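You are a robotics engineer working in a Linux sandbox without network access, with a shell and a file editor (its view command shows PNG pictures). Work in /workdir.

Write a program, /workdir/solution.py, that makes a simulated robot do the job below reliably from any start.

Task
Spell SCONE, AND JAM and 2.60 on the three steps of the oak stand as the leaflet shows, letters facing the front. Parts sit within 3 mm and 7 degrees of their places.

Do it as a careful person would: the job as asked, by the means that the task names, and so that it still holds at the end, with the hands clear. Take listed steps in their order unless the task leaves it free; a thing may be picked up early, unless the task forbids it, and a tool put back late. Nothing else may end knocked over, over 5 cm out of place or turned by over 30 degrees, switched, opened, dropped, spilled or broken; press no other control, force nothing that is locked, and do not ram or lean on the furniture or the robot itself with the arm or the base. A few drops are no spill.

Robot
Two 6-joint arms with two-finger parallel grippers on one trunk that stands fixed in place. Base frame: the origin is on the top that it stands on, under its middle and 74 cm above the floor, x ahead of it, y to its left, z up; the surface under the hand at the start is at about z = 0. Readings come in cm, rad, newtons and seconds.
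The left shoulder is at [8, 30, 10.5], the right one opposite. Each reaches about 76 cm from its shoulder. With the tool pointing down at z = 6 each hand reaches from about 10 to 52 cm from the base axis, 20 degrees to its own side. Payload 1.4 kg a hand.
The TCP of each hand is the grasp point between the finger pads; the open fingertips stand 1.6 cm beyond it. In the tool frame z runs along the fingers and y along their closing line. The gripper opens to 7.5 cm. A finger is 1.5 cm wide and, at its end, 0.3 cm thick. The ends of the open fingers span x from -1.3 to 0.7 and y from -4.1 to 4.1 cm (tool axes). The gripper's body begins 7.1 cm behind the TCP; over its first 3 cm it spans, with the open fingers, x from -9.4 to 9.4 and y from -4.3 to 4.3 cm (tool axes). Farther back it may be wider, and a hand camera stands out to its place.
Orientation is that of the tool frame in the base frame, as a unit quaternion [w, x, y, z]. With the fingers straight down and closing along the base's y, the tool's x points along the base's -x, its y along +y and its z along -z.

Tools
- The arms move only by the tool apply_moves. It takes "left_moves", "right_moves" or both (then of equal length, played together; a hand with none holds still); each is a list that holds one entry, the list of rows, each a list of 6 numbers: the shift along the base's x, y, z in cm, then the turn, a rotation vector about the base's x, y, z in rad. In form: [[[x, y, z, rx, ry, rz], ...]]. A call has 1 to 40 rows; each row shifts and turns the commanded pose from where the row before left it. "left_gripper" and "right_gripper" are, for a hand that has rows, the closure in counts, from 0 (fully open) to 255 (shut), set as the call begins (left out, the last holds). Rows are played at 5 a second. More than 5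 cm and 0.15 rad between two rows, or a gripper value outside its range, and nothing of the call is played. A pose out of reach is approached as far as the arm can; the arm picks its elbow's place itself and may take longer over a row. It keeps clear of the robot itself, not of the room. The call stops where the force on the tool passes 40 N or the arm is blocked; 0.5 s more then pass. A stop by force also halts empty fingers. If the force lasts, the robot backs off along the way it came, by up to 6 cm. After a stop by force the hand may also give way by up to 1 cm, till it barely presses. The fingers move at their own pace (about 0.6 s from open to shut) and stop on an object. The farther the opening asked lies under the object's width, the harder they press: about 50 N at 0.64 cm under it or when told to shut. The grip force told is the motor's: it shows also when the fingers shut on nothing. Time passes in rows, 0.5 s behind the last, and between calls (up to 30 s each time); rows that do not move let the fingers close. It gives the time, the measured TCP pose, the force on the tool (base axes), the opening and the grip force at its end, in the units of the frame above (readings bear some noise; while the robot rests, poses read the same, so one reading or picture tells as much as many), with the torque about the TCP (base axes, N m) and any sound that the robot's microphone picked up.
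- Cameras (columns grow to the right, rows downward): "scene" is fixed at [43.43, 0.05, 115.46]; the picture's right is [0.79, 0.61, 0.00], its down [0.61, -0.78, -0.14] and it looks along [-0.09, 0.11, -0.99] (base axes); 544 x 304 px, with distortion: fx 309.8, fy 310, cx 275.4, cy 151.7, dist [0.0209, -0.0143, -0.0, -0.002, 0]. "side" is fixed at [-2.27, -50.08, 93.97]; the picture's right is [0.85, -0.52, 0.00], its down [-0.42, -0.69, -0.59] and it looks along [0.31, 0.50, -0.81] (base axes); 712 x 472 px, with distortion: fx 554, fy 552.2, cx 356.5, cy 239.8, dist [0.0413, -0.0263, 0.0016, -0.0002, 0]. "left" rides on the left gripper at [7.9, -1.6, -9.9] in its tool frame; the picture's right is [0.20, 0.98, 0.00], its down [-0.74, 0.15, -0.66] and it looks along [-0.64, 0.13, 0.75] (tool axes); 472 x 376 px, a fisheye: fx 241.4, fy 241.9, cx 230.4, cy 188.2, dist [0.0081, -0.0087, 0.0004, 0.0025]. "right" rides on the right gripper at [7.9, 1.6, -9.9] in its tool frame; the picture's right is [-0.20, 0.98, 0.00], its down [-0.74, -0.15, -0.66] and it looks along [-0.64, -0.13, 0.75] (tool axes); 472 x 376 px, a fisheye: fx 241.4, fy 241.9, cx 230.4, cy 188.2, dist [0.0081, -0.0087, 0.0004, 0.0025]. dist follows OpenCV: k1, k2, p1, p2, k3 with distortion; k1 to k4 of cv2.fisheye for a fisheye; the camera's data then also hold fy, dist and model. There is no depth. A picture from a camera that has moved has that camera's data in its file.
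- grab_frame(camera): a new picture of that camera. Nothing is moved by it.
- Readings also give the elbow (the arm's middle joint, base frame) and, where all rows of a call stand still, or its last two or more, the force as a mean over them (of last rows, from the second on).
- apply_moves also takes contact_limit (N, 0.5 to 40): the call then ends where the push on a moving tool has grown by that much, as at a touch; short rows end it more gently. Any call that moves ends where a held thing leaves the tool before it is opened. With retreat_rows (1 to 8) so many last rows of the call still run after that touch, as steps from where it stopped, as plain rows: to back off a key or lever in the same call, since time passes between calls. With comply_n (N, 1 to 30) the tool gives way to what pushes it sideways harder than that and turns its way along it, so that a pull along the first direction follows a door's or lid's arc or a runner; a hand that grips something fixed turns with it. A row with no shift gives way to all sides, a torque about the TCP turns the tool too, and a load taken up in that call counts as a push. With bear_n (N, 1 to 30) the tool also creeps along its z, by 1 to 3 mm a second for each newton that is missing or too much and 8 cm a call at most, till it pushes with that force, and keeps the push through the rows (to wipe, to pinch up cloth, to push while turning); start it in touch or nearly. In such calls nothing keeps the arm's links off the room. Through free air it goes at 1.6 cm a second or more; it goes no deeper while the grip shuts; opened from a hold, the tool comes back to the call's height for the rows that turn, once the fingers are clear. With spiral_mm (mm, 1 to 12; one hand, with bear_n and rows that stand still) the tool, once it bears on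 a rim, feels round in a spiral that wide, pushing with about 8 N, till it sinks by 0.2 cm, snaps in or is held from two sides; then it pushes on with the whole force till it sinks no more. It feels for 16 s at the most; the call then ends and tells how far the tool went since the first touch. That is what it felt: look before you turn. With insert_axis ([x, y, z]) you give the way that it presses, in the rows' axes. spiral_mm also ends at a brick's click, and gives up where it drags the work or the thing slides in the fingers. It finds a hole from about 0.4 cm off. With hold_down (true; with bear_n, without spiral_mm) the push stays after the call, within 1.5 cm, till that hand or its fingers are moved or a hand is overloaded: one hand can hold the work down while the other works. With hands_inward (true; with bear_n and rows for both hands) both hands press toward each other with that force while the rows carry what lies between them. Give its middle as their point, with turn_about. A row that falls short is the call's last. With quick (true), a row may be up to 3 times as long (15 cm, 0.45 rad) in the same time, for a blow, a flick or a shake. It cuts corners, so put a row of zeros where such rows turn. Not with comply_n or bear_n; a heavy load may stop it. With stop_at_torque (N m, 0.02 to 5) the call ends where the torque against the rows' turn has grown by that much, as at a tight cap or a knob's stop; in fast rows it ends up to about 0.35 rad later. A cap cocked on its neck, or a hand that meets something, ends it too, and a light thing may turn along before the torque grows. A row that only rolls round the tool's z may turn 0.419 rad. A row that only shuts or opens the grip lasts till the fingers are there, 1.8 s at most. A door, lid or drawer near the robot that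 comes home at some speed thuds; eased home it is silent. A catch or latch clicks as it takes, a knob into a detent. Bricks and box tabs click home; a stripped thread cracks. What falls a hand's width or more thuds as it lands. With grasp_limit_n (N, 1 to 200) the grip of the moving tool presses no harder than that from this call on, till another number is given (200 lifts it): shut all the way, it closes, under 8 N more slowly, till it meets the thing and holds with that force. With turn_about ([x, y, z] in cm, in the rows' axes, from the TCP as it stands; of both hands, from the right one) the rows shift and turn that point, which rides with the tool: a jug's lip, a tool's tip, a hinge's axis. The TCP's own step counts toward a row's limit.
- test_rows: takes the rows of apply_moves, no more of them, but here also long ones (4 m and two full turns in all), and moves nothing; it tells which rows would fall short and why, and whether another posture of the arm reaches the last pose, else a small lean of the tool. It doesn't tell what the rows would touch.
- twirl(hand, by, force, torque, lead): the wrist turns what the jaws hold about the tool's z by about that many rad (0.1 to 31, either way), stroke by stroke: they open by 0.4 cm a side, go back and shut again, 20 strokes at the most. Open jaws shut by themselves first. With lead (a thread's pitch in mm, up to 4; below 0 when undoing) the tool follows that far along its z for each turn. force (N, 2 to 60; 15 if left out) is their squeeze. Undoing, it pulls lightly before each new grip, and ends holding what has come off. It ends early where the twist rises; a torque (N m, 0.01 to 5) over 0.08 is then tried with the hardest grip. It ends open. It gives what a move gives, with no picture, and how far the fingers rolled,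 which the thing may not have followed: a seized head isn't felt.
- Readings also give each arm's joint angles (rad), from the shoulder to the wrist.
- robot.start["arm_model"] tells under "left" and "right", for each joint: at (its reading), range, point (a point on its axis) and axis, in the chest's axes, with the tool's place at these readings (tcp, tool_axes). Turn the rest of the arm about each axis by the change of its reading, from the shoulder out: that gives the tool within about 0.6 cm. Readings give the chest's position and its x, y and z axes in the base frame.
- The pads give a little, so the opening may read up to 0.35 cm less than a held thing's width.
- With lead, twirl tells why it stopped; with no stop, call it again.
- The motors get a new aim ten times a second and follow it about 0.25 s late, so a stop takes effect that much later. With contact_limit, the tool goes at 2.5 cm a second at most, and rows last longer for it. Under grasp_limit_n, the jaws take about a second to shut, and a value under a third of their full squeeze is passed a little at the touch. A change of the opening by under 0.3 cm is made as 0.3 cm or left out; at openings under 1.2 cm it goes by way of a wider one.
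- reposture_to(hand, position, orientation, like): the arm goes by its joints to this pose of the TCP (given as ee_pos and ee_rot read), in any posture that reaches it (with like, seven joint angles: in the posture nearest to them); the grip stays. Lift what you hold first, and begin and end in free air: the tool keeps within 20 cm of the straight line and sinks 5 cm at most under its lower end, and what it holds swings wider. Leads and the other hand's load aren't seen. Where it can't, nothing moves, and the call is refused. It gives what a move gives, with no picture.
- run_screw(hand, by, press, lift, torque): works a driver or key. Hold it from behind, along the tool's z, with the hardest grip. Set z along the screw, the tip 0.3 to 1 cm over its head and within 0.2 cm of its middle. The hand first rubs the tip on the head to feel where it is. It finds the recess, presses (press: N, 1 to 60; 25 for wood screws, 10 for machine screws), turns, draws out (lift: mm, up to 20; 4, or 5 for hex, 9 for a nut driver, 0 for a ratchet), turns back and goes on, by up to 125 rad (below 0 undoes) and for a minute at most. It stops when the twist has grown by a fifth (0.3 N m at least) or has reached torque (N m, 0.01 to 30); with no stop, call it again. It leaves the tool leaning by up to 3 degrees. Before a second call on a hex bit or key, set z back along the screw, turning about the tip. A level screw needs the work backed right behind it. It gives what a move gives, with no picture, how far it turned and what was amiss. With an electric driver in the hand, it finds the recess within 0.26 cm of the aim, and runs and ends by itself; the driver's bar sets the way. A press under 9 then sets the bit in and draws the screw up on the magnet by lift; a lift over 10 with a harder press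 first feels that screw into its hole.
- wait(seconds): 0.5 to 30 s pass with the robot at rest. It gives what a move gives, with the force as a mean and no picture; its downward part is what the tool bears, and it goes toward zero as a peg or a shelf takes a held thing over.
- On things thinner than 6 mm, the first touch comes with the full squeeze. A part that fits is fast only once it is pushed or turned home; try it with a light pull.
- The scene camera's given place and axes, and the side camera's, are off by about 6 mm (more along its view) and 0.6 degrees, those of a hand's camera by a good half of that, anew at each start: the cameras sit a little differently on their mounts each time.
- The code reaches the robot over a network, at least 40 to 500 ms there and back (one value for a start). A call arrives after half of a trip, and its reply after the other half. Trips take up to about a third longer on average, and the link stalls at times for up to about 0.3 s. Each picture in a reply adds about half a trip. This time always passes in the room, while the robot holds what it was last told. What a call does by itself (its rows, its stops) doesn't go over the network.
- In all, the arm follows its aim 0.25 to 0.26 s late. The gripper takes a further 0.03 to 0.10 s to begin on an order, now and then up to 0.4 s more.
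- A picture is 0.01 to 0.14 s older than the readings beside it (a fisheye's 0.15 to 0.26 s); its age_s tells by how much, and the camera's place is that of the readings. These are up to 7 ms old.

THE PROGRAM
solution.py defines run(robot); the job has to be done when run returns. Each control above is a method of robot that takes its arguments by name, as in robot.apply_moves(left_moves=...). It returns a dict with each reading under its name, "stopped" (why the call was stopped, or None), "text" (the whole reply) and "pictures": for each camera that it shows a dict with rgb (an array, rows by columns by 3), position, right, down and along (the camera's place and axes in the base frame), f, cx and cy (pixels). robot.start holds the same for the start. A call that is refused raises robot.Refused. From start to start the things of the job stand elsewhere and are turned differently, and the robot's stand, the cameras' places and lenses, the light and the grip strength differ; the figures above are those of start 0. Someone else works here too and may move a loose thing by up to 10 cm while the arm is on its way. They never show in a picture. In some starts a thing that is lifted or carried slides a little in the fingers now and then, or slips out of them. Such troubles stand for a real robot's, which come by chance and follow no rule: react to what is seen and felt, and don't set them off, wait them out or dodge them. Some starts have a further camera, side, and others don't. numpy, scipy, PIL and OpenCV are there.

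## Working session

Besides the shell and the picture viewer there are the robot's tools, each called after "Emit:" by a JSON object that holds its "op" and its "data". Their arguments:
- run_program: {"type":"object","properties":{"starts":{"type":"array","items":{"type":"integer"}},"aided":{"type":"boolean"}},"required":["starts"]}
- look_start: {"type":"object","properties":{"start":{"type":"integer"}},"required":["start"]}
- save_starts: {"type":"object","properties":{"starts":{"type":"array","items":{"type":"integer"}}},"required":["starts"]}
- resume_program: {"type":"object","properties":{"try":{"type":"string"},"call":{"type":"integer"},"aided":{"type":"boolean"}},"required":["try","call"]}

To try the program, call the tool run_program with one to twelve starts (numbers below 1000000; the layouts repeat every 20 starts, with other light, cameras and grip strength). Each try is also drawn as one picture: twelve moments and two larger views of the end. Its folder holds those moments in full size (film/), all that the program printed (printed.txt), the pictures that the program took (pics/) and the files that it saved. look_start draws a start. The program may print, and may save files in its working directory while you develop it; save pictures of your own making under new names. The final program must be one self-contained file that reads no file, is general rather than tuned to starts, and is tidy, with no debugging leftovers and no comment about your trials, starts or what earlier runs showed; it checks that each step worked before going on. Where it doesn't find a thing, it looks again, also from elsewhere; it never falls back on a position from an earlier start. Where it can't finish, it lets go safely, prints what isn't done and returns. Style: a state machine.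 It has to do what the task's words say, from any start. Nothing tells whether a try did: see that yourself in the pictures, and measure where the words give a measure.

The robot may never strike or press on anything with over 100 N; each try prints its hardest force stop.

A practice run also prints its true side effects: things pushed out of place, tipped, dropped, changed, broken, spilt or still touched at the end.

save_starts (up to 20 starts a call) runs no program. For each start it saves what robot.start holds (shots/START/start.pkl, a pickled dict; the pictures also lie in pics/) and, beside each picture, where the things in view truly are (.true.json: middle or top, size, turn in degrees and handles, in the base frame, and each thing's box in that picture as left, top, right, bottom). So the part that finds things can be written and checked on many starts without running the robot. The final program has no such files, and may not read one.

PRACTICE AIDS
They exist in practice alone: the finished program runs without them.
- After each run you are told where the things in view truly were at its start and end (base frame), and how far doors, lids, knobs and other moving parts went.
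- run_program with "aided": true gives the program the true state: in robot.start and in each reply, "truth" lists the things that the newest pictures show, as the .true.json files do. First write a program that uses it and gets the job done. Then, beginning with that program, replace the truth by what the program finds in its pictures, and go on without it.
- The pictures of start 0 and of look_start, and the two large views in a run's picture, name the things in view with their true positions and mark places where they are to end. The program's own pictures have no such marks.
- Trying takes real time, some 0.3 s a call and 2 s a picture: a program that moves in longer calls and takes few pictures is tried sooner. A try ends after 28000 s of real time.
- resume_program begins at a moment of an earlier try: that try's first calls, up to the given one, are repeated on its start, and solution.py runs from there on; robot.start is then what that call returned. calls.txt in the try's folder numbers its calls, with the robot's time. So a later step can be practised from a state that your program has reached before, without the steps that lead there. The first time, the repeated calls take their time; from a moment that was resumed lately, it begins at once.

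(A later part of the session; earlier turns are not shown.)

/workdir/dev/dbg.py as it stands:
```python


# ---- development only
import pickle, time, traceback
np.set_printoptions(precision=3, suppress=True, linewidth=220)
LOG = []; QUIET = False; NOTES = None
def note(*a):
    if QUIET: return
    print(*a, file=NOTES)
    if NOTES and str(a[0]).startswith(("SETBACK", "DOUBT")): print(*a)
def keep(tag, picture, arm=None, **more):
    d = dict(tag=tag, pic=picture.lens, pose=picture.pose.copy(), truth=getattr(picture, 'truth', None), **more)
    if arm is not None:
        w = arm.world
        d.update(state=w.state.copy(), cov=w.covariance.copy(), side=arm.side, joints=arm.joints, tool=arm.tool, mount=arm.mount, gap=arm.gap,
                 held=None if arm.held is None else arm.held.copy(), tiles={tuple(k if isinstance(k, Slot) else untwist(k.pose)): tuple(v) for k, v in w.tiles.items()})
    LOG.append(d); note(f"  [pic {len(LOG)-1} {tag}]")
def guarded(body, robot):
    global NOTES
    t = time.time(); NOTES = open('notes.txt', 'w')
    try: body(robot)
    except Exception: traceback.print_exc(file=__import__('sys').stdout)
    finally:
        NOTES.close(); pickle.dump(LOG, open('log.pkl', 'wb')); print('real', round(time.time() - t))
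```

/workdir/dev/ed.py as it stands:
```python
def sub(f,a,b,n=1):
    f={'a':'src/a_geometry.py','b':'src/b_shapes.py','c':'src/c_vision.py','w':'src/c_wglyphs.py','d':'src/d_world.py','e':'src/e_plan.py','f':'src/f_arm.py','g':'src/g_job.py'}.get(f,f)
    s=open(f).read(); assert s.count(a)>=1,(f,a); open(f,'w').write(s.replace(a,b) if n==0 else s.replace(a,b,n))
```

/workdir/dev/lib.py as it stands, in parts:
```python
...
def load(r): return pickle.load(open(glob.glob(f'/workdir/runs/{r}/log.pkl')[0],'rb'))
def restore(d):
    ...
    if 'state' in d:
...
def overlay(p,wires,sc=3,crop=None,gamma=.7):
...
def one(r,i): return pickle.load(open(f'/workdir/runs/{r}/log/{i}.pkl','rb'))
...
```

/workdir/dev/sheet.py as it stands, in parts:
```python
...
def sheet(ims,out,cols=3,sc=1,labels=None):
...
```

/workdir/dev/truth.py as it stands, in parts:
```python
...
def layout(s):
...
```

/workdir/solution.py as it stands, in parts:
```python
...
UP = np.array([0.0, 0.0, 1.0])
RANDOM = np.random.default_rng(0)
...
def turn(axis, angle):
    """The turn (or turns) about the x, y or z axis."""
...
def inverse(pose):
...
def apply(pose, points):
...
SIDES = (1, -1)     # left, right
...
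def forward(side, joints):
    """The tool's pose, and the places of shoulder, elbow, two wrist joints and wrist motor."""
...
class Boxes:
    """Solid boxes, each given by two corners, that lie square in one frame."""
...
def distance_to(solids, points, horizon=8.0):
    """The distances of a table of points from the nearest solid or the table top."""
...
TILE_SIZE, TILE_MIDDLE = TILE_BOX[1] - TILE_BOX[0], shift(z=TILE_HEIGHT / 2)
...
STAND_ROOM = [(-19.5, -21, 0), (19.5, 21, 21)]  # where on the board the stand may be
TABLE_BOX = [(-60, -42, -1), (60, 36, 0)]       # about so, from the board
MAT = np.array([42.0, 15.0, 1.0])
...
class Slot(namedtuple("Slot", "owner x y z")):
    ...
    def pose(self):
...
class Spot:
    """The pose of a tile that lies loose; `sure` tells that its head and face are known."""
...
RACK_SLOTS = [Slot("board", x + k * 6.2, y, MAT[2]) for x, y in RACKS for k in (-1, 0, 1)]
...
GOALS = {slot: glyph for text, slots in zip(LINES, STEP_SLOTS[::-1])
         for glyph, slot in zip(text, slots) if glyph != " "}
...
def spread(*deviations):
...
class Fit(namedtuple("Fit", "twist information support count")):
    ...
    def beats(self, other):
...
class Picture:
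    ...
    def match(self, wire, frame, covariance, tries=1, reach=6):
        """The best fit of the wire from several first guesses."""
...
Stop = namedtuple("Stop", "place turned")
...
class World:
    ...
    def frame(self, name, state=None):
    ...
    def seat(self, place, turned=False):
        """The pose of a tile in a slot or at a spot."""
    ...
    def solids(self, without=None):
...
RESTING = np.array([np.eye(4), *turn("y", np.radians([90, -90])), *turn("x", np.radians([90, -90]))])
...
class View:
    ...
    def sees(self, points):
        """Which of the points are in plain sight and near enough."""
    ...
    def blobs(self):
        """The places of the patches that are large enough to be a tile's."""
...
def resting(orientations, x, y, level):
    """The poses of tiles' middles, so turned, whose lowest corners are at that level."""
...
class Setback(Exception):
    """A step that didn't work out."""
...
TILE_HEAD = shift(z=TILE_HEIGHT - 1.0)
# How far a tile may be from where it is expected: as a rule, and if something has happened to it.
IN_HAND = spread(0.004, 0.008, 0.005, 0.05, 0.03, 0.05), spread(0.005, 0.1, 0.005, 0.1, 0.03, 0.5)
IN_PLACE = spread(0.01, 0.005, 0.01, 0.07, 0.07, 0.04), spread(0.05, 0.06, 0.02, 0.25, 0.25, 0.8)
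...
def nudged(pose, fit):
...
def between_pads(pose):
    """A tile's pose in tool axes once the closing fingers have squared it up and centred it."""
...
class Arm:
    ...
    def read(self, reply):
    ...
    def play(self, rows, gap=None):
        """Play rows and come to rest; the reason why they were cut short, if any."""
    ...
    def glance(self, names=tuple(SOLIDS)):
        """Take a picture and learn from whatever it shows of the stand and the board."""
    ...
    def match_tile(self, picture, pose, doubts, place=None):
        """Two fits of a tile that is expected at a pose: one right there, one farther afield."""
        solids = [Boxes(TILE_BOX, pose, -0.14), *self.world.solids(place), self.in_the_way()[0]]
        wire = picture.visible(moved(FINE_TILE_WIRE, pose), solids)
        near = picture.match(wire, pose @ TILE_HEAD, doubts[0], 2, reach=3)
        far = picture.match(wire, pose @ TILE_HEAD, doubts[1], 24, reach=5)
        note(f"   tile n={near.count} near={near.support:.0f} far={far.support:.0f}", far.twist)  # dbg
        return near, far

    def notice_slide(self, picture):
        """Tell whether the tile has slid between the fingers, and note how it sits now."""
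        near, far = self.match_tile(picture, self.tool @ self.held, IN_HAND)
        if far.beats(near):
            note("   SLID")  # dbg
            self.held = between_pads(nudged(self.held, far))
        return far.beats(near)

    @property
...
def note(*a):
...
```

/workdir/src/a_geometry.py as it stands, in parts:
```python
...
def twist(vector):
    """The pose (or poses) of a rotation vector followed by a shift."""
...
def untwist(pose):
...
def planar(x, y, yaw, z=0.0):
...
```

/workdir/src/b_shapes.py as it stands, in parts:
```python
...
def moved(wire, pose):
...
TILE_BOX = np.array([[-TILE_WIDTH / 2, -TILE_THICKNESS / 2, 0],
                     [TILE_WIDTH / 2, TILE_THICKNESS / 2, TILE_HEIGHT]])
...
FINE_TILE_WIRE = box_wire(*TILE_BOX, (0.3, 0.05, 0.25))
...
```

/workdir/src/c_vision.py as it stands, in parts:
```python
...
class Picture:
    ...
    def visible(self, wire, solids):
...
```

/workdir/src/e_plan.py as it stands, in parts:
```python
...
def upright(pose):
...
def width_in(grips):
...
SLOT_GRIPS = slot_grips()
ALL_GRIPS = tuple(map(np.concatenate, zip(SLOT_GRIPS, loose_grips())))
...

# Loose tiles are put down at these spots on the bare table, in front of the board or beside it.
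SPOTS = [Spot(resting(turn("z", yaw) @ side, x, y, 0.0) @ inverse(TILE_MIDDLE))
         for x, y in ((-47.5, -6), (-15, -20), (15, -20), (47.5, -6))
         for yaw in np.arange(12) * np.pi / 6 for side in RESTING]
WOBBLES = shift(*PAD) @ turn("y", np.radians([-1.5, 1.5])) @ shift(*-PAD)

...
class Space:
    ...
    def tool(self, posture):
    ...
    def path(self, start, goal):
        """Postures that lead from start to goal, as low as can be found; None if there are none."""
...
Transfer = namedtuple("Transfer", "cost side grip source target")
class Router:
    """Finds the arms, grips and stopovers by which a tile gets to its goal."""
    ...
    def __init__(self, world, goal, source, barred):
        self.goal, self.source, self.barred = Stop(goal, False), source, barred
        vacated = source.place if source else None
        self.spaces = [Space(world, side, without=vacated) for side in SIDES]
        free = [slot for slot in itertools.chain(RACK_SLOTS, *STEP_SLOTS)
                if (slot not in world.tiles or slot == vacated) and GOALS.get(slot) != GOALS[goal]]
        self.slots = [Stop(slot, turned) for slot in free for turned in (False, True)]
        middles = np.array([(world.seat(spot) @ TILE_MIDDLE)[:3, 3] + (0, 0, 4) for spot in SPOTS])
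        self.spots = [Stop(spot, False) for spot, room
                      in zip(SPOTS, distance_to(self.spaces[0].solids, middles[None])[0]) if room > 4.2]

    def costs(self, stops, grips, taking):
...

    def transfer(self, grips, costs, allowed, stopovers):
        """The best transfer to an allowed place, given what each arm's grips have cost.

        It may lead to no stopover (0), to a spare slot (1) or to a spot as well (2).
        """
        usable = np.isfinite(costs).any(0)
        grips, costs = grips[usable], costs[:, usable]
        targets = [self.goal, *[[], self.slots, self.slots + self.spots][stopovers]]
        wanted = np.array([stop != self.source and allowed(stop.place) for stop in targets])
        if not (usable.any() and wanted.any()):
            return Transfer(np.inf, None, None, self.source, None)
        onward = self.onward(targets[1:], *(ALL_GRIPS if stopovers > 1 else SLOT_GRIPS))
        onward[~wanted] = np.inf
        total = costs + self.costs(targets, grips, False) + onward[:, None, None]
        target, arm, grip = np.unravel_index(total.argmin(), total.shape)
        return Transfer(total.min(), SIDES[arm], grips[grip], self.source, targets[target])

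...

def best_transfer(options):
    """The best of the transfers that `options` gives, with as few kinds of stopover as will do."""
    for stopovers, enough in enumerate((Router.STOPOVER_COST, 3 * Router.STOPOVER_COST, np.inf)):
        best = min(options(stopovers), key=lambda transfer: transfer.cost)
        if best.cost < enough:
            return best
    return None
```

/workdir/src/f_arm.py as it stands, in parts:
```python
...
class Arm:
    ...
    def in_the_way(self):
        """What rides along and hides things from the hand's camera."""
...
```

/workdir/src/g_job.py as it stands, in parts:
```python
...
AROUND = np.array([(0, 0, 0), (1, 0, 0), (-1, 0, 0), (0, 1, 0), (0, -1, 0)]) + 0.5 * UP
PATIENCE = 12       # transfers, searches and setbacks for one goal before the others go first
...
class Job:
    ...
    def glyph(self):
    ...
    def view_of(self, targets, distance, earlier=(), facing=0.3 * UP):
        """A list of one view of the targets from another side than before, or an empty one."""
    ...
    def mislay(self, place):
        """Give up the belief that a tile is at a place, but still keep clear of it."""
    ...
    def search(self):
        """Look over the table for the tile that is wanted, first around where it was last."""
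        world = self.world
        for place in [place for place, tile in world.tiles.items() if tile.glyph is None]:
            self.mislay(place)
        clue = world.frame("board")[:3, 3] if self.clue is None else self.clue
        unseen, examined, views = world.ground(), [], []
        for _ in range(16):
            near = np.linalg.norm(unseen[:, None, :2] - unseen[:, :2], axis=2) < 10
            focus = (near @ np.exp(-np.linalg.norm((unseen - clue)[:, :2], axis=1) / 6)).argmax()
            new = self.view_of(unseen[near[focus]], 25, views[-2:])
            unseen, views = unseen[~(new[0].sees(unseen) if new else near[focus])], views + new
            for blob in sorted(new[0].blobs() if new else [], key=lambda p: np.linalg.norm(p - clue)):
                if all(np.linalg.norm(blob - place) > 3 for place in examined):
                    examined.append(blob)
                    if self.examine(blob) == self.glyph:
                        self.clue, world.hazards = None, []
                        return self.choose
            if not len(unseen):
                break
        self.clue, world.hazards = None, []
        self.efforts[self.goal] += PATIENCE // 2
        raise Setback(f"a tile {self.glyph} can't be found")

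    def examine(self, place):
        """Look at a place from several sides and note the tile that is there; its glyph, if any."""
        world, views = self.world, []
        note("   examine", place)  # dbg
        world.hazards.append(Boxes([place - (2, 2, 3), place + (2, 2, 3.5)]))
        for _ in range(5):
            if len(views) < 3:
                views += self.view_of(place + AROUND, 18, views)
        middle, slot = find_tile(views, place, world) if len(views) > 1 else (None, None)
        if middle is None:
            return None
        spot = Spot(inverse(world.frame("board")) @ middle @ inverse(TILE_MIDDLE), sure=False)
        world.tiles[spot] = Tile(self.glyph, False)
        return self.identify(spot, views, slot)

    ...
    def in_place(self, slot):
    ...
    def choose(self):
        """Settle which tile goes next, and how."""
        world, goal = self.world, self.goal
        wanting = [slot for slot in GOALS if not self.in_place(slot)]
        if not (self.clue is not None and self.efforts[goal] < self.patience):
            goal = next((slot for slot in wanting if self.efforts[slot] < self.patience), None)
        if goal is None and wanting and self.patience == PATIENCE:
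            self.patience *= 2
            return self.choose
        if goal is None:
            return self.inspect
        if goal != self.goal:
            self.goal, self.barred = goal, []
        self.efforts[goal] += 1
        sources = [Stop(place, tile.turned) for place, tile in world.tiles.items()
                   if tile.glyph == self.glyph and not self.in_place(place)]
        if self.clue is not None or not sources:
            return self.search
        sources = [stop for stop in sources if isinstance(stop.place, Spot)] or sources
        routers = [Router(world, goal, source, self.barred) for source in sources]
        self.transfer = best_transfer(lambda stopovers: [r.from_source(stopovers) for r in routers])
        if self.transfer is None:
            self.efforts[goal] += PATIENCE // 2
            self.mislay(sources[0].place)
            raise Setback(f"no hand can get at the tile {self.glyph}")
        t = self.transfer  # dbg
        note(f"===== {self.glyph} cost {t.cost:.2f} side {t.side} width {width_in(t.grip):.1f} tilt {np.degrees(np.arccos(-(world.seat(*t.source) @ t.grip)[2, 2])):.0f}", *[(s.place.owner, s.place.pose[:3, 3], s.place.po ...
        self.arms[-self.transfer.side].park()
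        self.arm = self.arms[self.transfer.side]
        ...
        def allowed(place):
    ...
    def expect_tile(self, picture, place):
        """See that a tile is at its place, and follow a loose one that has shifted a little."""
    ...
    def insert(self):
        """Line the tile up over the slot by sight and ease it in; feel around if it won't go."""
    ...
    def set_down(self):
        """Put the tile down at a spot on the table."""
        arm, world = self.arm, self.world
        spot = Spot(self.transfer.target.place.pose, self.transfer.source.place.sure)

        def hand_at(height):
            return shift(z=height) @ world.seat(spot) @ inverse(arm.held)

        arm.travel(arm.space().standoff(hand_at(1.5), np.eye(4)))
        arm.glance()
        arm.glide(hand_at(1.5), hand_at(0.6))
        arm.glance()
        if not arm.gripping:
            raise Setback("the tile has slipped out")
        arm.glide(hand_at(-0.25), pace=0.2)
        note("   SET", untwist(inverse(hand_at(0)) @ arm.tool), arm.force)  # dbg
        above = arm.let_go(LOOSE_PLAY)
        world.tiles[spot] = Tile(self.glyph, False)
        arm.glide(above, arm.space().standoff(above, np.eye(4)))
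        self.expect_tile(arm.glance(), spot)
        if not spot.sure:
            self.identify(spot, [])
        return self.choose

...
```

View /workdir/v/a.png

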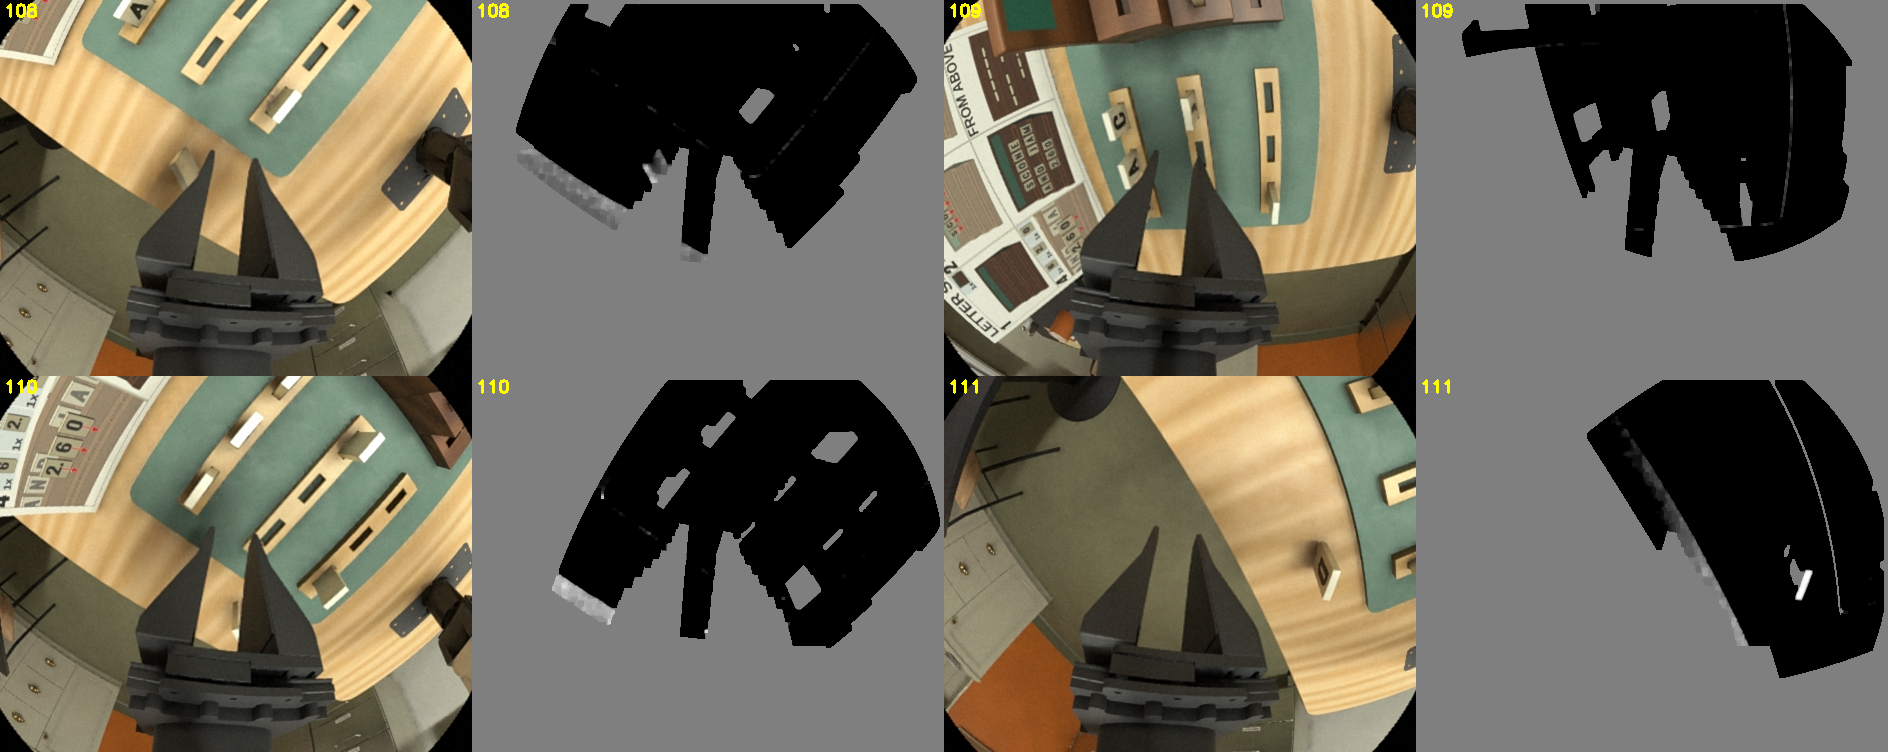

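```bash
cd /workdir; export OMP_NUM_THREADS=1 OPENBLAS_NUM_THREADS=1; cat > /tmp/e6.py <<'EOF'
import sys,re; sys.path.insert(0,'dev')
from ed import sub
G='src/g_job.py'
s=open(G).read(); i=s.index('        clue = world.frame("board")[:3, 3] if'); j=s.index('        middle, slot = find_tile')
s=s[:i]+'''        clue = world.frame("board")[:3, 3] + 30 * UP if self.clue is None else self.clue
        leads = [clue] if distance_to(world.solids(), clue[None, None]) < 3 else []
        ground, examined, views = world.ground(), [], []
        apart = np.linalg.norm(ground[:, None, :2] - ground[:, :2], axis=2)
        chance = np.exp(-np.linalg.norm((ground - clue)[:, :2], axis=1) / 6) + 0.003
        for _ in range(22):
            if leads:
                examined.append(min(leads, key=lambda lead: np.linalg.norm(lead - clue)))
                views = []
                if self.examine(examined[-1], views) == self.glyph:
                    self.clue, world.hazards = None, []
                    return self.choose
            else:
                focus = apart[(np.exp(-(apart / 6) ** 2) @ chance).argmax()] < 8
                views = self.view_of(ground[focus], 25, views)
                chance[focus] *= 0.5
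            for view in views:
                chance[view.sees(ground) & view.sees(ground + 2.5 * UP)] *= 0.1
                leads += view.blobs()
            leads = [lead for lead in leads
                     if all(np.linalg.norm((lead - place)[:2]) > 4 for place in examined)]
        self.clue, world.hazards = None, []
        self.efforts[self.goal] += PATIENCE // 2
        raise Setback(f"a tile {self.glyph} can't be found")

    def examine(self, place, views):
        """Add views of a place from several sides; note the tile there, and tell its glyph."""
        world = self.world
        note("   examine", place)  # dbg
        world.hazards.append(Boxes([place - (2, 2, 3), place + (2, 2, 3.5)]))
        for _ in range(5):
            if len(views) < 3:
                views += self.view_of(place + AROUND, 18, views)
'''+s[j:]
open(G,'w').write(s)
sub('b','TABLE_BOX = [(-60, -42, -1), (60, 36, 0)]','TABLE_BOX = [(-55, -42, -1), (55, 36, 0)]')
# A
sub('g','''        wanting = [slot for slot in GOALS if not self.in_place(slot)]
''','''        wanting = [slot for slot, glyph in GOALS.items() if not self.in_place(slot)
                   and (slot not in world.tiles or world.tiles[slot].glyph == glyph)]
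''')
sub('g','if isinstance(stop.place, Spot)] or sources','if stop.place not in RACK_SLOTS] or sources')
# C
sub('f','''        """Two fits of a tile that is expected at a pose: one right there, one farther afield."""''','''        """Fits of a tile that is expected at a pose, with ever wider doubts."""''')
sub('f','''        near = picture.match(wire, pose @ TILE_HEAD, doubts[0], 2, reach=3)
        far = picture.match(wire, pose @ TILE_HEAD, doubts[1], 24, reach=5)
        note(f"   tile n={near.count} near={near.support:.0f} far={far.support:.0f}", far.twist)  # dbg
        return near, far
''','''        fits = [picture.match(wire, pose @ TILE_HEAD, doubts[0], 2, reach=3),
                *(picture.match(wire, pose @ TILE_HEAD, doubt, 20, reach=5) for doubt in doubts[1:])]
        note(f"   tile n={len(wire)}", *[f"{f.support:.0f}" for f in fits], *[f.twist for f in fits[1:]])  # dbg
        return fits
''')
sub('f','''        near, far = self.match_tile(picture, self.tool @ self.held, IN_HAND)
        if far.beats(near):
            note("   SLID")  # dbg
            self.held = between_pads(nudged(self.held, far))
        return far.beats(near)
''','''        still, shifted, turned = self.match_tile(picture, self.tool @ self.held, IN_HAND)
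        best = shifted if shifted.beats(still) else still
        best = turned if turned.beats(still) and turned.beats(shifted) else best
        if best is not still:
            note("   SLID", best is turned)  # dbg
            self.held = between_pads(nudged(self.held, best))
        return best is not still
''')
sub('f','''IN_HAND = spread(0.004, 0.008, 0.005, 0.05, 0.03, 0.05), spread(0.005, 0.1, 0.005, 0.1, 0.03, 0.5)''',
'''IN_HAND = (spread(0.004, 0.008, 0.005, 0.05, 0.03, 0.05), spread(0.004, 0.01, 0.005, 0.2, 0.03, 0.5),
           spread(0.005, 0.1, 0.005, 0.2, 0.03, 0.5))''')
# B
sub('e','''SPOTS = [Spot(resting(turn("z", yaw) @ side, x, y, 0.0) @ inverse(TILE_MIDDLE))
         for x, y in ((-47.5, -6), (-15, -20), (15, -20), (47.5, -6))
         for yaw in np.arange(12) * np.pi / 6 for side in RESTING]
''','')
sub('e','''# Loose tiles are put down at these spots on the bare table, in front of the board or beside it.
''','''# Loose tiles are put down at these places on the bare table, in front of the board or beside it.
OPEN_PLACES = [(-47.5, -6), (-15, -20), (15, -20), (47.5, -6)]
''')
sub('e','''        middles = np.array([(world.seat(spot) @ TILE_MIDDLE)[:3, 3] + (0, 0, 4) for spot in SPOTS])
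        self.spots = [Stop(spot, False) for spot, room
                      in zip(SPOTS, distance_to(self.spaces[0].solids, middles[None])[0]) if room > 4.2]
''','''        above = apply(world.frame("board"), [(x, y, 5.0) for x, y in OPEN_PLACES])
        self.open_places = np.array(OPEN_PLACES)[distance_to(self.spaces[0].solids, above[None])[0] > 4.2]
        self.world = world

    def spots(self, orientations):
        """The stops at the open places for a tile in these orientations, turned every way round."""
        return [Stop(Spot(resting(turn("z", yaw) @ orientation, x, y, 0.0) @ inverse(TILE_MIDDLE)), False)
                for x, y in self.open_places for yaw in np.arange(12) * np.pi / 6
                for orientation in orientations]
''')
s=open('src/e_plan.py').read(); i=s.index('    def transfer(self, grips')
s=s[:i]+'''    def transfer(self, tile, grips, costs, allowed, leeway):
        """The best transfer of a tile at this pose to an allowed place; `costs` are by arm and grip.

        With a leeway of 0 it goes to the goal, with 1 it may stop over in a spare slot, with 2 at
        a spot as well. With 3 it goes to a spot just as it leans, and is left to fall over there.
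        """
        usable = np.isfinite(costs).any(0)
        grips, costs = grips[usable], costs[:, usable]
        if not usable.any():
            return Transfer(np.inf, None, None, self.source, None)
        if leeway < 3:
            stopovers = [[], self.slots, self.slots + self.spots(RESTING)][leeway]
            targets = [self.goal, *stopovers]
            onward = self.onward(stopovers, *(ALL_GRIPS if leeway == 2 else SLOT_GRIPS))
            onward[[stop == self.source or not allowed(stop.place) for stop in targets]] = np.inf
        else:
            targets = [self.goal, *self.spots([tile])]
            onward = np.r_[np.inf, np.zeros(len(targets) - 1)]
        total = costs + self.costs(targets, grips, False) + onward[:, None, None]
        target, arm, grip = np.unravel_index(total.argmin(), total.shape)
        return Transfer(total.min(), SIDES[arm], grips[grip], self.source, targets[target])

    def from_source(self, leeway):
        """The best transfer of the tile; after failures, chance brings other grips into play."""
        place = self.source.place
        grips, grip_costs = ALL_GRIPS if isinstance(place, Spot) else SLOT_GRIPS
        costs = (self.costs([self.source], grips, True)[0] + grip_costs
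                 + 0.5 * len(self.barred) * RANDOM.random(len(grips)))
        return self.transfer(place.pose, grips, costs,
                             lambda target: place.sure or not upright(target.pose), leeway)

    def from_hand(self, arm, allowed, leeway):
        costs = np.where(np.equal(SIDES, arm.side), 0, np.inf)[:, None]
        return self.transfer(arm.tool @ arm.held, inverse(arm.held)[None], costs, allowed, leeway)


def best_transfer(options):
    """The best of the transfers that `options` gives, with as little leeway as will do."""
    for leeway, enough in enumerate(np.array([1, 3, np.inf, np.inf]) * Router.STOPOVER_COST):
        best = min(options(leeway), key=lambda transfer: transfer.cost)
        if best.cost < enough:
            return best
    return None
'''
open('src/e_plan.py','w').write(s)
sub('e','        self.world = world\n\n    def spots','\n    def spots')
sub('g','lambda stopovers: [r.from_source(stopovers) for r in routers]','lambda leeway: [r.from_source(leeway) for r in routers]')
sub('g','''best_transfer(
            lambda stopovers: [router.from_hand(arm.side, inverse(arm.held), allowed, stopovers)])''','best_transfer(lambda leeway: [router.from_hand(arm, allowed, leeway)])')
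sub('g','''        self.expect_tile(arm.glance(), spot)
        if not spot.sure:
''','''        if np.abs(spot.pose[2, :3]).max() < 0.99:
            self.mislay(spot)
            return self.choose
        self.expect_tile(arm.glance(), spot)
        if not spot.sure:
''')
EOF
python3 /tmp/e6.py; cat > /tmp/j.py <<'EOF'
import sys; sys.path.insert(0,'dev')
from lib import *
import lib; lib.QUIET=True
d=one('020_start32',64); p,w=restore(d); sp=[s for s in w.tiles if isinstance(s,Spot)][0]; sp.sure=False
R=Router(w,list(GOALS)[8],Stop(sp,False),[]); t=time.time(); T=best_transfer(lambda n:[R.from_source(n)]); print(T.cost,T.side,width_in(T.grip),T.target.place.pose@TILE_MIDDLE,time.time()-t)
for r,i in [('020_start64',81),('020_start32',33),('020_start32',34),('020_start32',35)]:
    d=one(r,i); p,w=restore(d)
    if d['held'] is None: continue
    a=Arm.__new__(Arm); a.world=w; a.side=d['side']; a.read_tool=forward(a.side,d['joints'])[0]; a.held=d['held']; a.gap=d['gap']; lib.QUIET=False; a.notice_slide(p)
EOF
python3 /tmp/j.py; dev/build.sh; python3 dev/undef.py solution.py
```

```text
0.7618449024654003 1 3.2 [[  0.966  -0.185   0.181 -47.5  ]
 [ -0.259  -0.688   0.678  -6.   ]
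 [ -0.001  -0.702  -0.713   2.278]
 [  0.      0.      0.      1.   ]] 17.88359498977661
   tile n=69 24 31 36 [-0.001  0.015 -0.    -0.005  0.059 -0.49 ] [ 0.002 -0.195 -0.002  0.261  0.023  0.149]
   SLID True
   tile n=84 43 53 52 [-0.002  0.002 -0.003 -0.297  0.007  0.099] [-0.005  0.041 -0.004 -0.145  0.024  0.067]
   SLID False
   tile n=86 46 48 54 [-0.003 -0.017 -0.005  0.177  0.042 -0.082] [-0.003 -0.059 -0.002 -0.305 -0.006  0.362]
undefined set()
unused ['truth']
attrs? {'information', '_replace'}
```

```bash
cd /workdir; export OMP_NUM_THREADS=1 OPENBLAS_NUM_THREADS=1; ls -d runs/*/log.pkl runs/*/log | tr '\n' ' '; python3 - <<'EOF'
import sys; sys.path.insert(0,'dev')
from lib import *
d=one('020_start64',82); print([t for t in d['truth'] if ' d tile' in t['name']])
EOF
cat dev/truth.py; cat dev/t_held.py | head -30
```

```text
runs/003_start1/log.pkl runs/004_start1/log.pkl runs/005_start1/log.pkl runs/008_start0/log.pkl runs/008_start6/log.pkl runs/008_start9/log.pkl runs/009_start1/log.pkl runs/010_start1/log.pkl runs/011_start2/log.pkl runs/011_start3/log.pkl runs/011_start5/log.pkl runs/011_start8/log.pkl runs/012_start20/log.pkl runs/012_start21/log.pkl runs/012_start23/log.pkl runs/012_start24/log.pkl runs/012_start26/log.pkl runs/012_start27/log.pkl runs/012_start28/log.pkl runs/012_start29/log.pkl runs/012_start30/log.pkl runs/012_start31/log.pkl runs/013_start40/log.pkl runs/013_start41/log.pkl runs/013_start46/log.pkl runs/013_start52/log.pkl runs/014_start61/log runs/014_start66/log runs/019_start107/log.pkl runs/019_start60/log.pkl runs/019_start63/log.pkl runs/019_start64/log.pkl runs/019_start66/log.pkl runs/019_start68/log.pkl runs/020_start107/log runs/020_start32/log runs/020_start64/log runs/020_start69/log [{'name': 'letter d tile', 'centre':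 [36.0, 33.1, 5.2], 'size': [3.2, 0.9, 5.6], 'yaw': 86.0, 'tilt': 11, 'foot_top_z': [2.2, 8.3]}]
import json,glob,numpy as np
from base import *
def layout(s):
    th={}
    for f in glob.glob(f'shots/{s}/pics/*.true.json'):
        for t in json.load(open(f))['things']: th[(t['name'],tuple(t['centre']))]=t
    st=[t for t in th.values() if 'stand' in t['name']][0]
    g=lambda n:np.array([t['centre'] for t in th.values() if t['name']==n][0])
    c,j,m,six,two=g('letter c tile'),g('letter j tile'),g('letter m tile'),g('figure six tile'),g('figure two tile')
    d=six-m; yaw=np.arctan2(d[1],d[0]); R=rz(yaw); o=(m+six)/2+R@[0,8.5,0]; o[2]=0
    return pose(rz(np.radians(st['yaw'])),[*st['centre'][:2],1]),pose(R,o)
import sys; sys.path.insert(0,'dev')
from lib import *
from truth import layout
def held_cases():
  for r in sorted(glob.glob('runs/01[123]_start*')):
    s=int(r.split('start')[1]); L=load(r[5:]); S,B=layout(s)
    for i,d in enumerate(L):
        if d.get('held') is None or d['tag'] not in('board','stand') or not d.get('truth'): continue
        p,w=restore(d); F=B
        if d['tag']=='stand':
            st=[t for t in d['truth'] if 'stand' in t['name']]
            F=planar(*st[0]['centre'][:2],np.radians(st[0]['yaw']),1) if st else S
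        X=w.frame(d['tag'])@inverse(F); est=d['tool']@d['held']@TILE_MIDDLE
        ts=[t for t in d['truth'] if 'tile' in t['name']]
        if not ts: continue
        t=min(ts,key=lambda t:np.linalg.norm(apply(X,t['centre'])-est[:3,3]))
        e=apply(inverse(est)@X,t['centre'])
        yield r[5:],i,d,e,t['tilt']-np.degrees(np.arccos(est[2,2])),L
if __name__=='__main__':
  E=[]
  for r,i,d,e,dt,L in held_cases():
    E.append(e)
    if (np.abs(e).max()>.28 or abs(dt)>4) and d['gap']>.5: print(r[4:],i,d['tag'][0],e.round(2),'%.0f'%dt,end=' | ')
  E=np.array(E); print('\n',len(E),np.median(E,0),np.percentile(np.abs(E),[68,90],axis=0))
```

```bash
cd /workdir; export OMP_NUM_THREADS=1 OPENBLAS_NUM_THREADS=1; cat > /tmp/mk.py <<'EOF'
import sys,os; sys.path.insert(0,'dev')
from lib import *
from truth import layout
out=[]
for r in sorted(glob.glob('runs/01[1234]_start*')+glob.glob('runs/020*')):
    s=int(r.split('start')[1])%20; S,B=layout(s)
    L=load(r[5:]) if os.path.exists(r+'/log.pkl') else (one(r[5:],i) for i in range(len(os.listdir(r+'/log'))))
    prev=False
    for i,d in enumerate(L):
        ok=d.get('held') is not None and d['tag'] in('board','stand') and d.get('truth') and .7<d['gap']<.9
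        first=ok and not prev; prev=ok
        if not first: continue
        p,w=restore(d); F=B
        if d['tag']=='stand':
            st=[t for t in d['truth'] if 'stand' in t['name']]; F=planar(*st[0]['centre'][:2],np.radians(st[0]['yaw']),1) if st else S
        X=w.frame(d['tag'])@inverse(F); est=d['tool']@d['held']@TILE_MIDDLE; ts=[t for t in d['truth'] if 'tile' in t['name']]
        if not ts: continue
        t=min(ts,key=lambda t:np.linalg.norm(apply(X,t['centre'])-est[:3,3])); e=apply(inverse(est)@X,t['centre'])
        d['truth']=None; d.update(r=r[5:],i=i,e=e,dt=t['tilt']-np.degrees(np.arccos(est[2,2])),tilt=np.degrees(np.arctan2(d['held'][0,2],-d['held'][2,2]))); out.append(d)
    del L
pickle.dump(out,open('dev/held.pkl','wb')); E=np.array([d['e'] for d in out]); print(len(E),np.median(E,0),np.percentile(np.abs(E),[68,90,97],axis=0))
print([(d['r'][4:],d['i'],d['e'].round(2).tolist(),round(d['dt'])) for d in out if np.abs(d['e']).max()>.35 or abs(d['dt'])>4])
print(np.unique(np.round(np.array([d['tilt'] for d in out])/10)*10,return_counts=True))
EOF
python3 /tmp/mk.py
```

```text
200 [-0.006  0.009 -0.015] [[0.118 0.05  0.094]
 [0.191 0.076 0.173]
 [0.245 0.109 0.252]]
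[]
(array([-50., -40., -30., -20., -10.,  -0.,  10.,  20.,  40.,  50.]), array([  5,   1,  21,  49, 111,   4,   4,   1,   2,   2]))
```

```bash
cd /workdir; export OMP_NUM_THREADS=1 OPENBLAS_NUM_THREADS=1; cat > dev/t_slide.py <<'EOF'
import sys; sys.path.insert(0,'dev')
from lib import *
import lib; lib.QUIET=True
D=pickle.load(open('dev/held.pkl','rb')); D=[d for k,d in enumerate(D) if k%3==0 or d['tilt']>0 or d['tilt']<-35]
CASES={'none':np.zeros(6),'z.5':[0,0,0,0,0,.5],'z1':[0,0,0,0,0,1],'x.5':[0,0,0,.5,0,0],'r.1':[0,.1,0,0,0,0],'r-.2z.4':[0,-.2,0,0,0,.4]}
def arm_of(d):
    p,w=restore(d); a=Arm.__new__(Arm); a.world=w; a.side=d['side']; a.read_tool=forward(a.side,d['joints'])[0]; a.held=d['held']; a.gap=d['gap']; return p,a
if __name__=='__main__':
  for name in list(CASES)[int(sys.argv[1])::2]:
    R=[]; t=time.time()
    for d in D:
        p,a=arm_of(d); a.held=d['held']@TILE_HEAD@twist(CASES[name])@inverse(TILE_HEAD)
        s=a.notice_slide(p); e=untwist(inverse(d['held'])@a.held); R.append([s,abs(e[3]),abs(e[5]),abs(e[1])])
    R=np.array(R); print(f"{name:8s} n={len(R)} flagged {R[:,0].mean():.2f} foot x>.25: {(R[:,1]>.25).mean():.2f} x>.5: {(R[:,1]>.5).mean():.2f} z>.3: {(R[:,2]>.3).mean():.2f} rot>.06: {(R[:,3]>.06).mean():.2f}  {(time.time()-t)/len(R):.2f}s",flush=True)
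EOF
(python3 dev/t_slide.py 0 > /tmp/r0.txt 2>&1 & python3 dev/t_slide.py 1 > /tmp/r1.txt 2>&1; wait); cat /tmp/r0.txt /tmp/r1.txt; cat > /tmp/v.py <<'EOF'
import sys; sys.path.insert(0,'dev')
from t_slide import *
ims=[];lab=[]
for d in sorted(D,key=lambda d:d['tilt'])[::7][:12]:
    p,a=arm_of(d); pose=a.tool@a.held
    ims.append(overlay(p,[p.visible(moved(FINE_TILE_WIRE,pose),[Boxes(TILE_BOX,pose,-.14),a.in_the_way()[0]])],3,(185,90,285,250),.9)); lab.append(f"{d['tilt']:.0f}")
sheet(ims,'v/a.png',6,1,lab)
EOF
python3 /tmp/v.py
```

```text
none     n=78 flagged 0.13 foot x>.25: 0.05 x>.5: 0.03 z>.3: 0.03 rot>.06: 0.03  0.13s
z1       n=78 flagged 0.64 foot x>.25: 0.13 x>.5: 0.01 z>.3: 0.51 rot>.06: 0.01  0.13s
r.1      n=78 flagged 0.59 foot x>.25: 0.73 x>.5: 0.17 z>.3: 0.13 rot>.06: 0.72  0.13s
z.5      n=78 flagged 0.79 foot x>.25: 0.09 x>.5: 0.03 z>.3: 0.26 rot>.06: 0.01  0.13s
x.5      n=78 flagged 0.83 foot x>.25: 0.37 x>.5: 0.12 z>.3: 0.14 rot>.06: 0.03  0.13s
r-.2z.4  n=78 flagged 0.82 foot x>.25: 0.55 x>.5: 0.40 z>.3: 0.40 rot>.06: 0.44  0.14s
```

View /workdir/v/a.png

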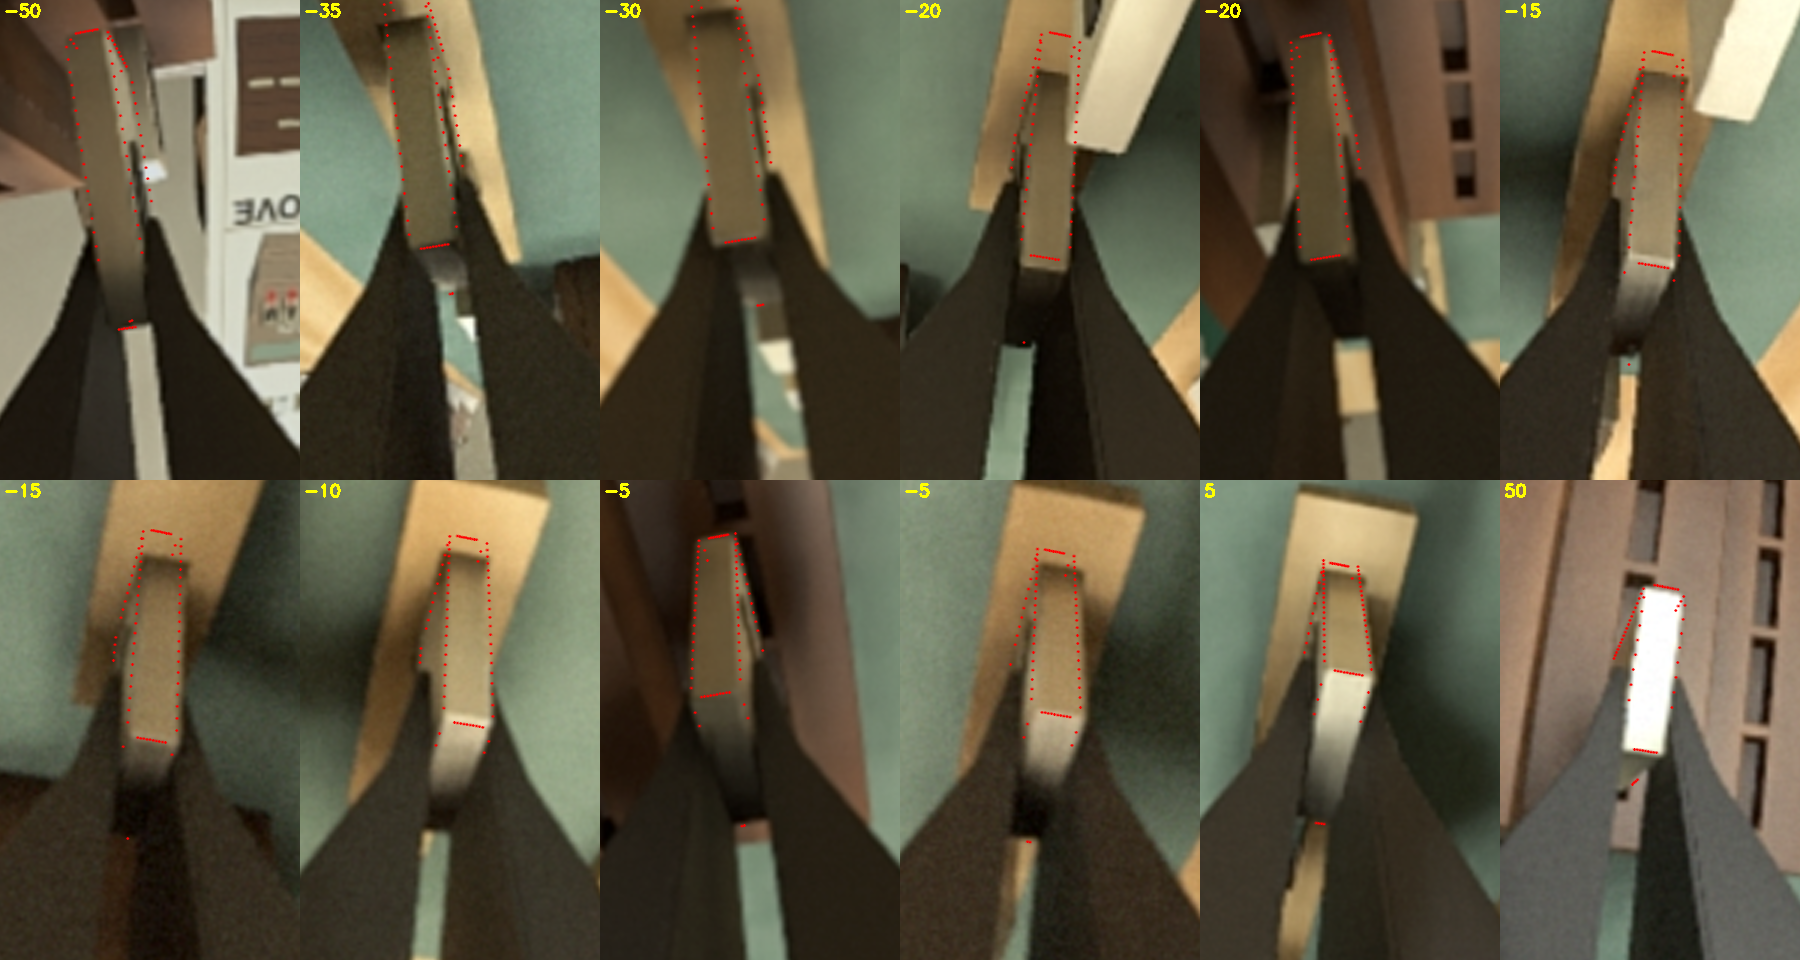

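```bash
cd /workdir; ls; ls dev src; wc -l src/*; cat dev/build.sh dev/final.sh; ls runs
```

```text
dev
ov.py
pics
runs
shots
solution.py
src
start0
v
dev:
a_gather.py
a_self.py
a_self2.py
a_self3.py
a_self4.py
a_tab.py
ba.py
base.py
build.sh
c1.py
c2.py
c_data.py
c_fit.py
c_plot.py
cls.py
dbg.py
e1.py
e2.py
e3.py
ed.py
episodes.pkl
ex.py
fake.py
feas.py
final.sh
fit1.pkl
g1.py
g2.py
g3.py
g4.py
g5.py
held.pkl
kin.py
l1.py
l2.py
l3.py
l4.py
lib.py
mkfont.py
ov.py
sheet.py
show.py
split.py
t_blob.py
t_coarse.py
t_col.py
t_col2.py
t_ep.py
t_held.py
t_loose.py
t_mt.py
t_over.py
t_path.py
t_read.py
t_rescue.py
t_route.py
t_slide.py
tba.py
truth.py
undef.py
v_ep.py
v_held.py
v_like.py
v_loose.py
v_pics.py
vis0.py
x_drop.py
x_drop2.py
x_drop3.py
x_over.py
x_survey.py
x_test.py
zoom.py

src:
a_geometry.py
b_shapes.py
c_vision.py
c_wglyphs.py
d_world.py
d_xloose.py
e_plan.py
f_arm.py
g_job.py
   144 src/a_geometry.py
   224 src/b_shapes.py
   205 src/c_vision.py
    45 src/c_wglyphs.py
   128 src/d_world.py
   188 src/d_xloose.py
   356 src/e_plan.py
   249 src/f_arm.py
   493 src/g_job.py
  2032 total
#!/bin/bash
cd /workdir; cat src/*.py dev/dbg.py $1 > solution.py; python3 -c "import ast;ast.parse(open('solution.py').read())"
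#!/bin/bash
# the final, self-contained program: the sources without their development lines
cd /workdir; cat src/*.py | grep -v '# dbg$' > solution.py
python3 - <<'PY'
import re,ast
s=open('/workdir/solution.py').read()
s=re.sub(r'\n*\n(# -{20,} )',r'\n\n\n\1',s)
open('/workdir/solution.py','w').write(s); ast.parse(s)
print(len(s.splitlines()),'lines; long:',sum(len(l)>100 for l in s.splitlines()))
PY
python3 dev/undef.py solution.py
002_start8
003_start1
004_start1
005_start1
008_start0
008_start6
008_start9
009_start1
010_start1
011_start2
011_start3
011_start5
011_start8
012_start20
012_start21
012_start23
012_start24
012_start26
012_start27
012_start28
012_start29
012_start30
012_start31
013_start40
013_start41
013_start46
013_start52
014_start61
014_start66
015_start0
016_start1
016_start2
017_start104
017_start107
019_start107
019_start60
019_start63
019_start64
019_start66
019_start68
020_start107
020_start32
020_start64
020_start69
```

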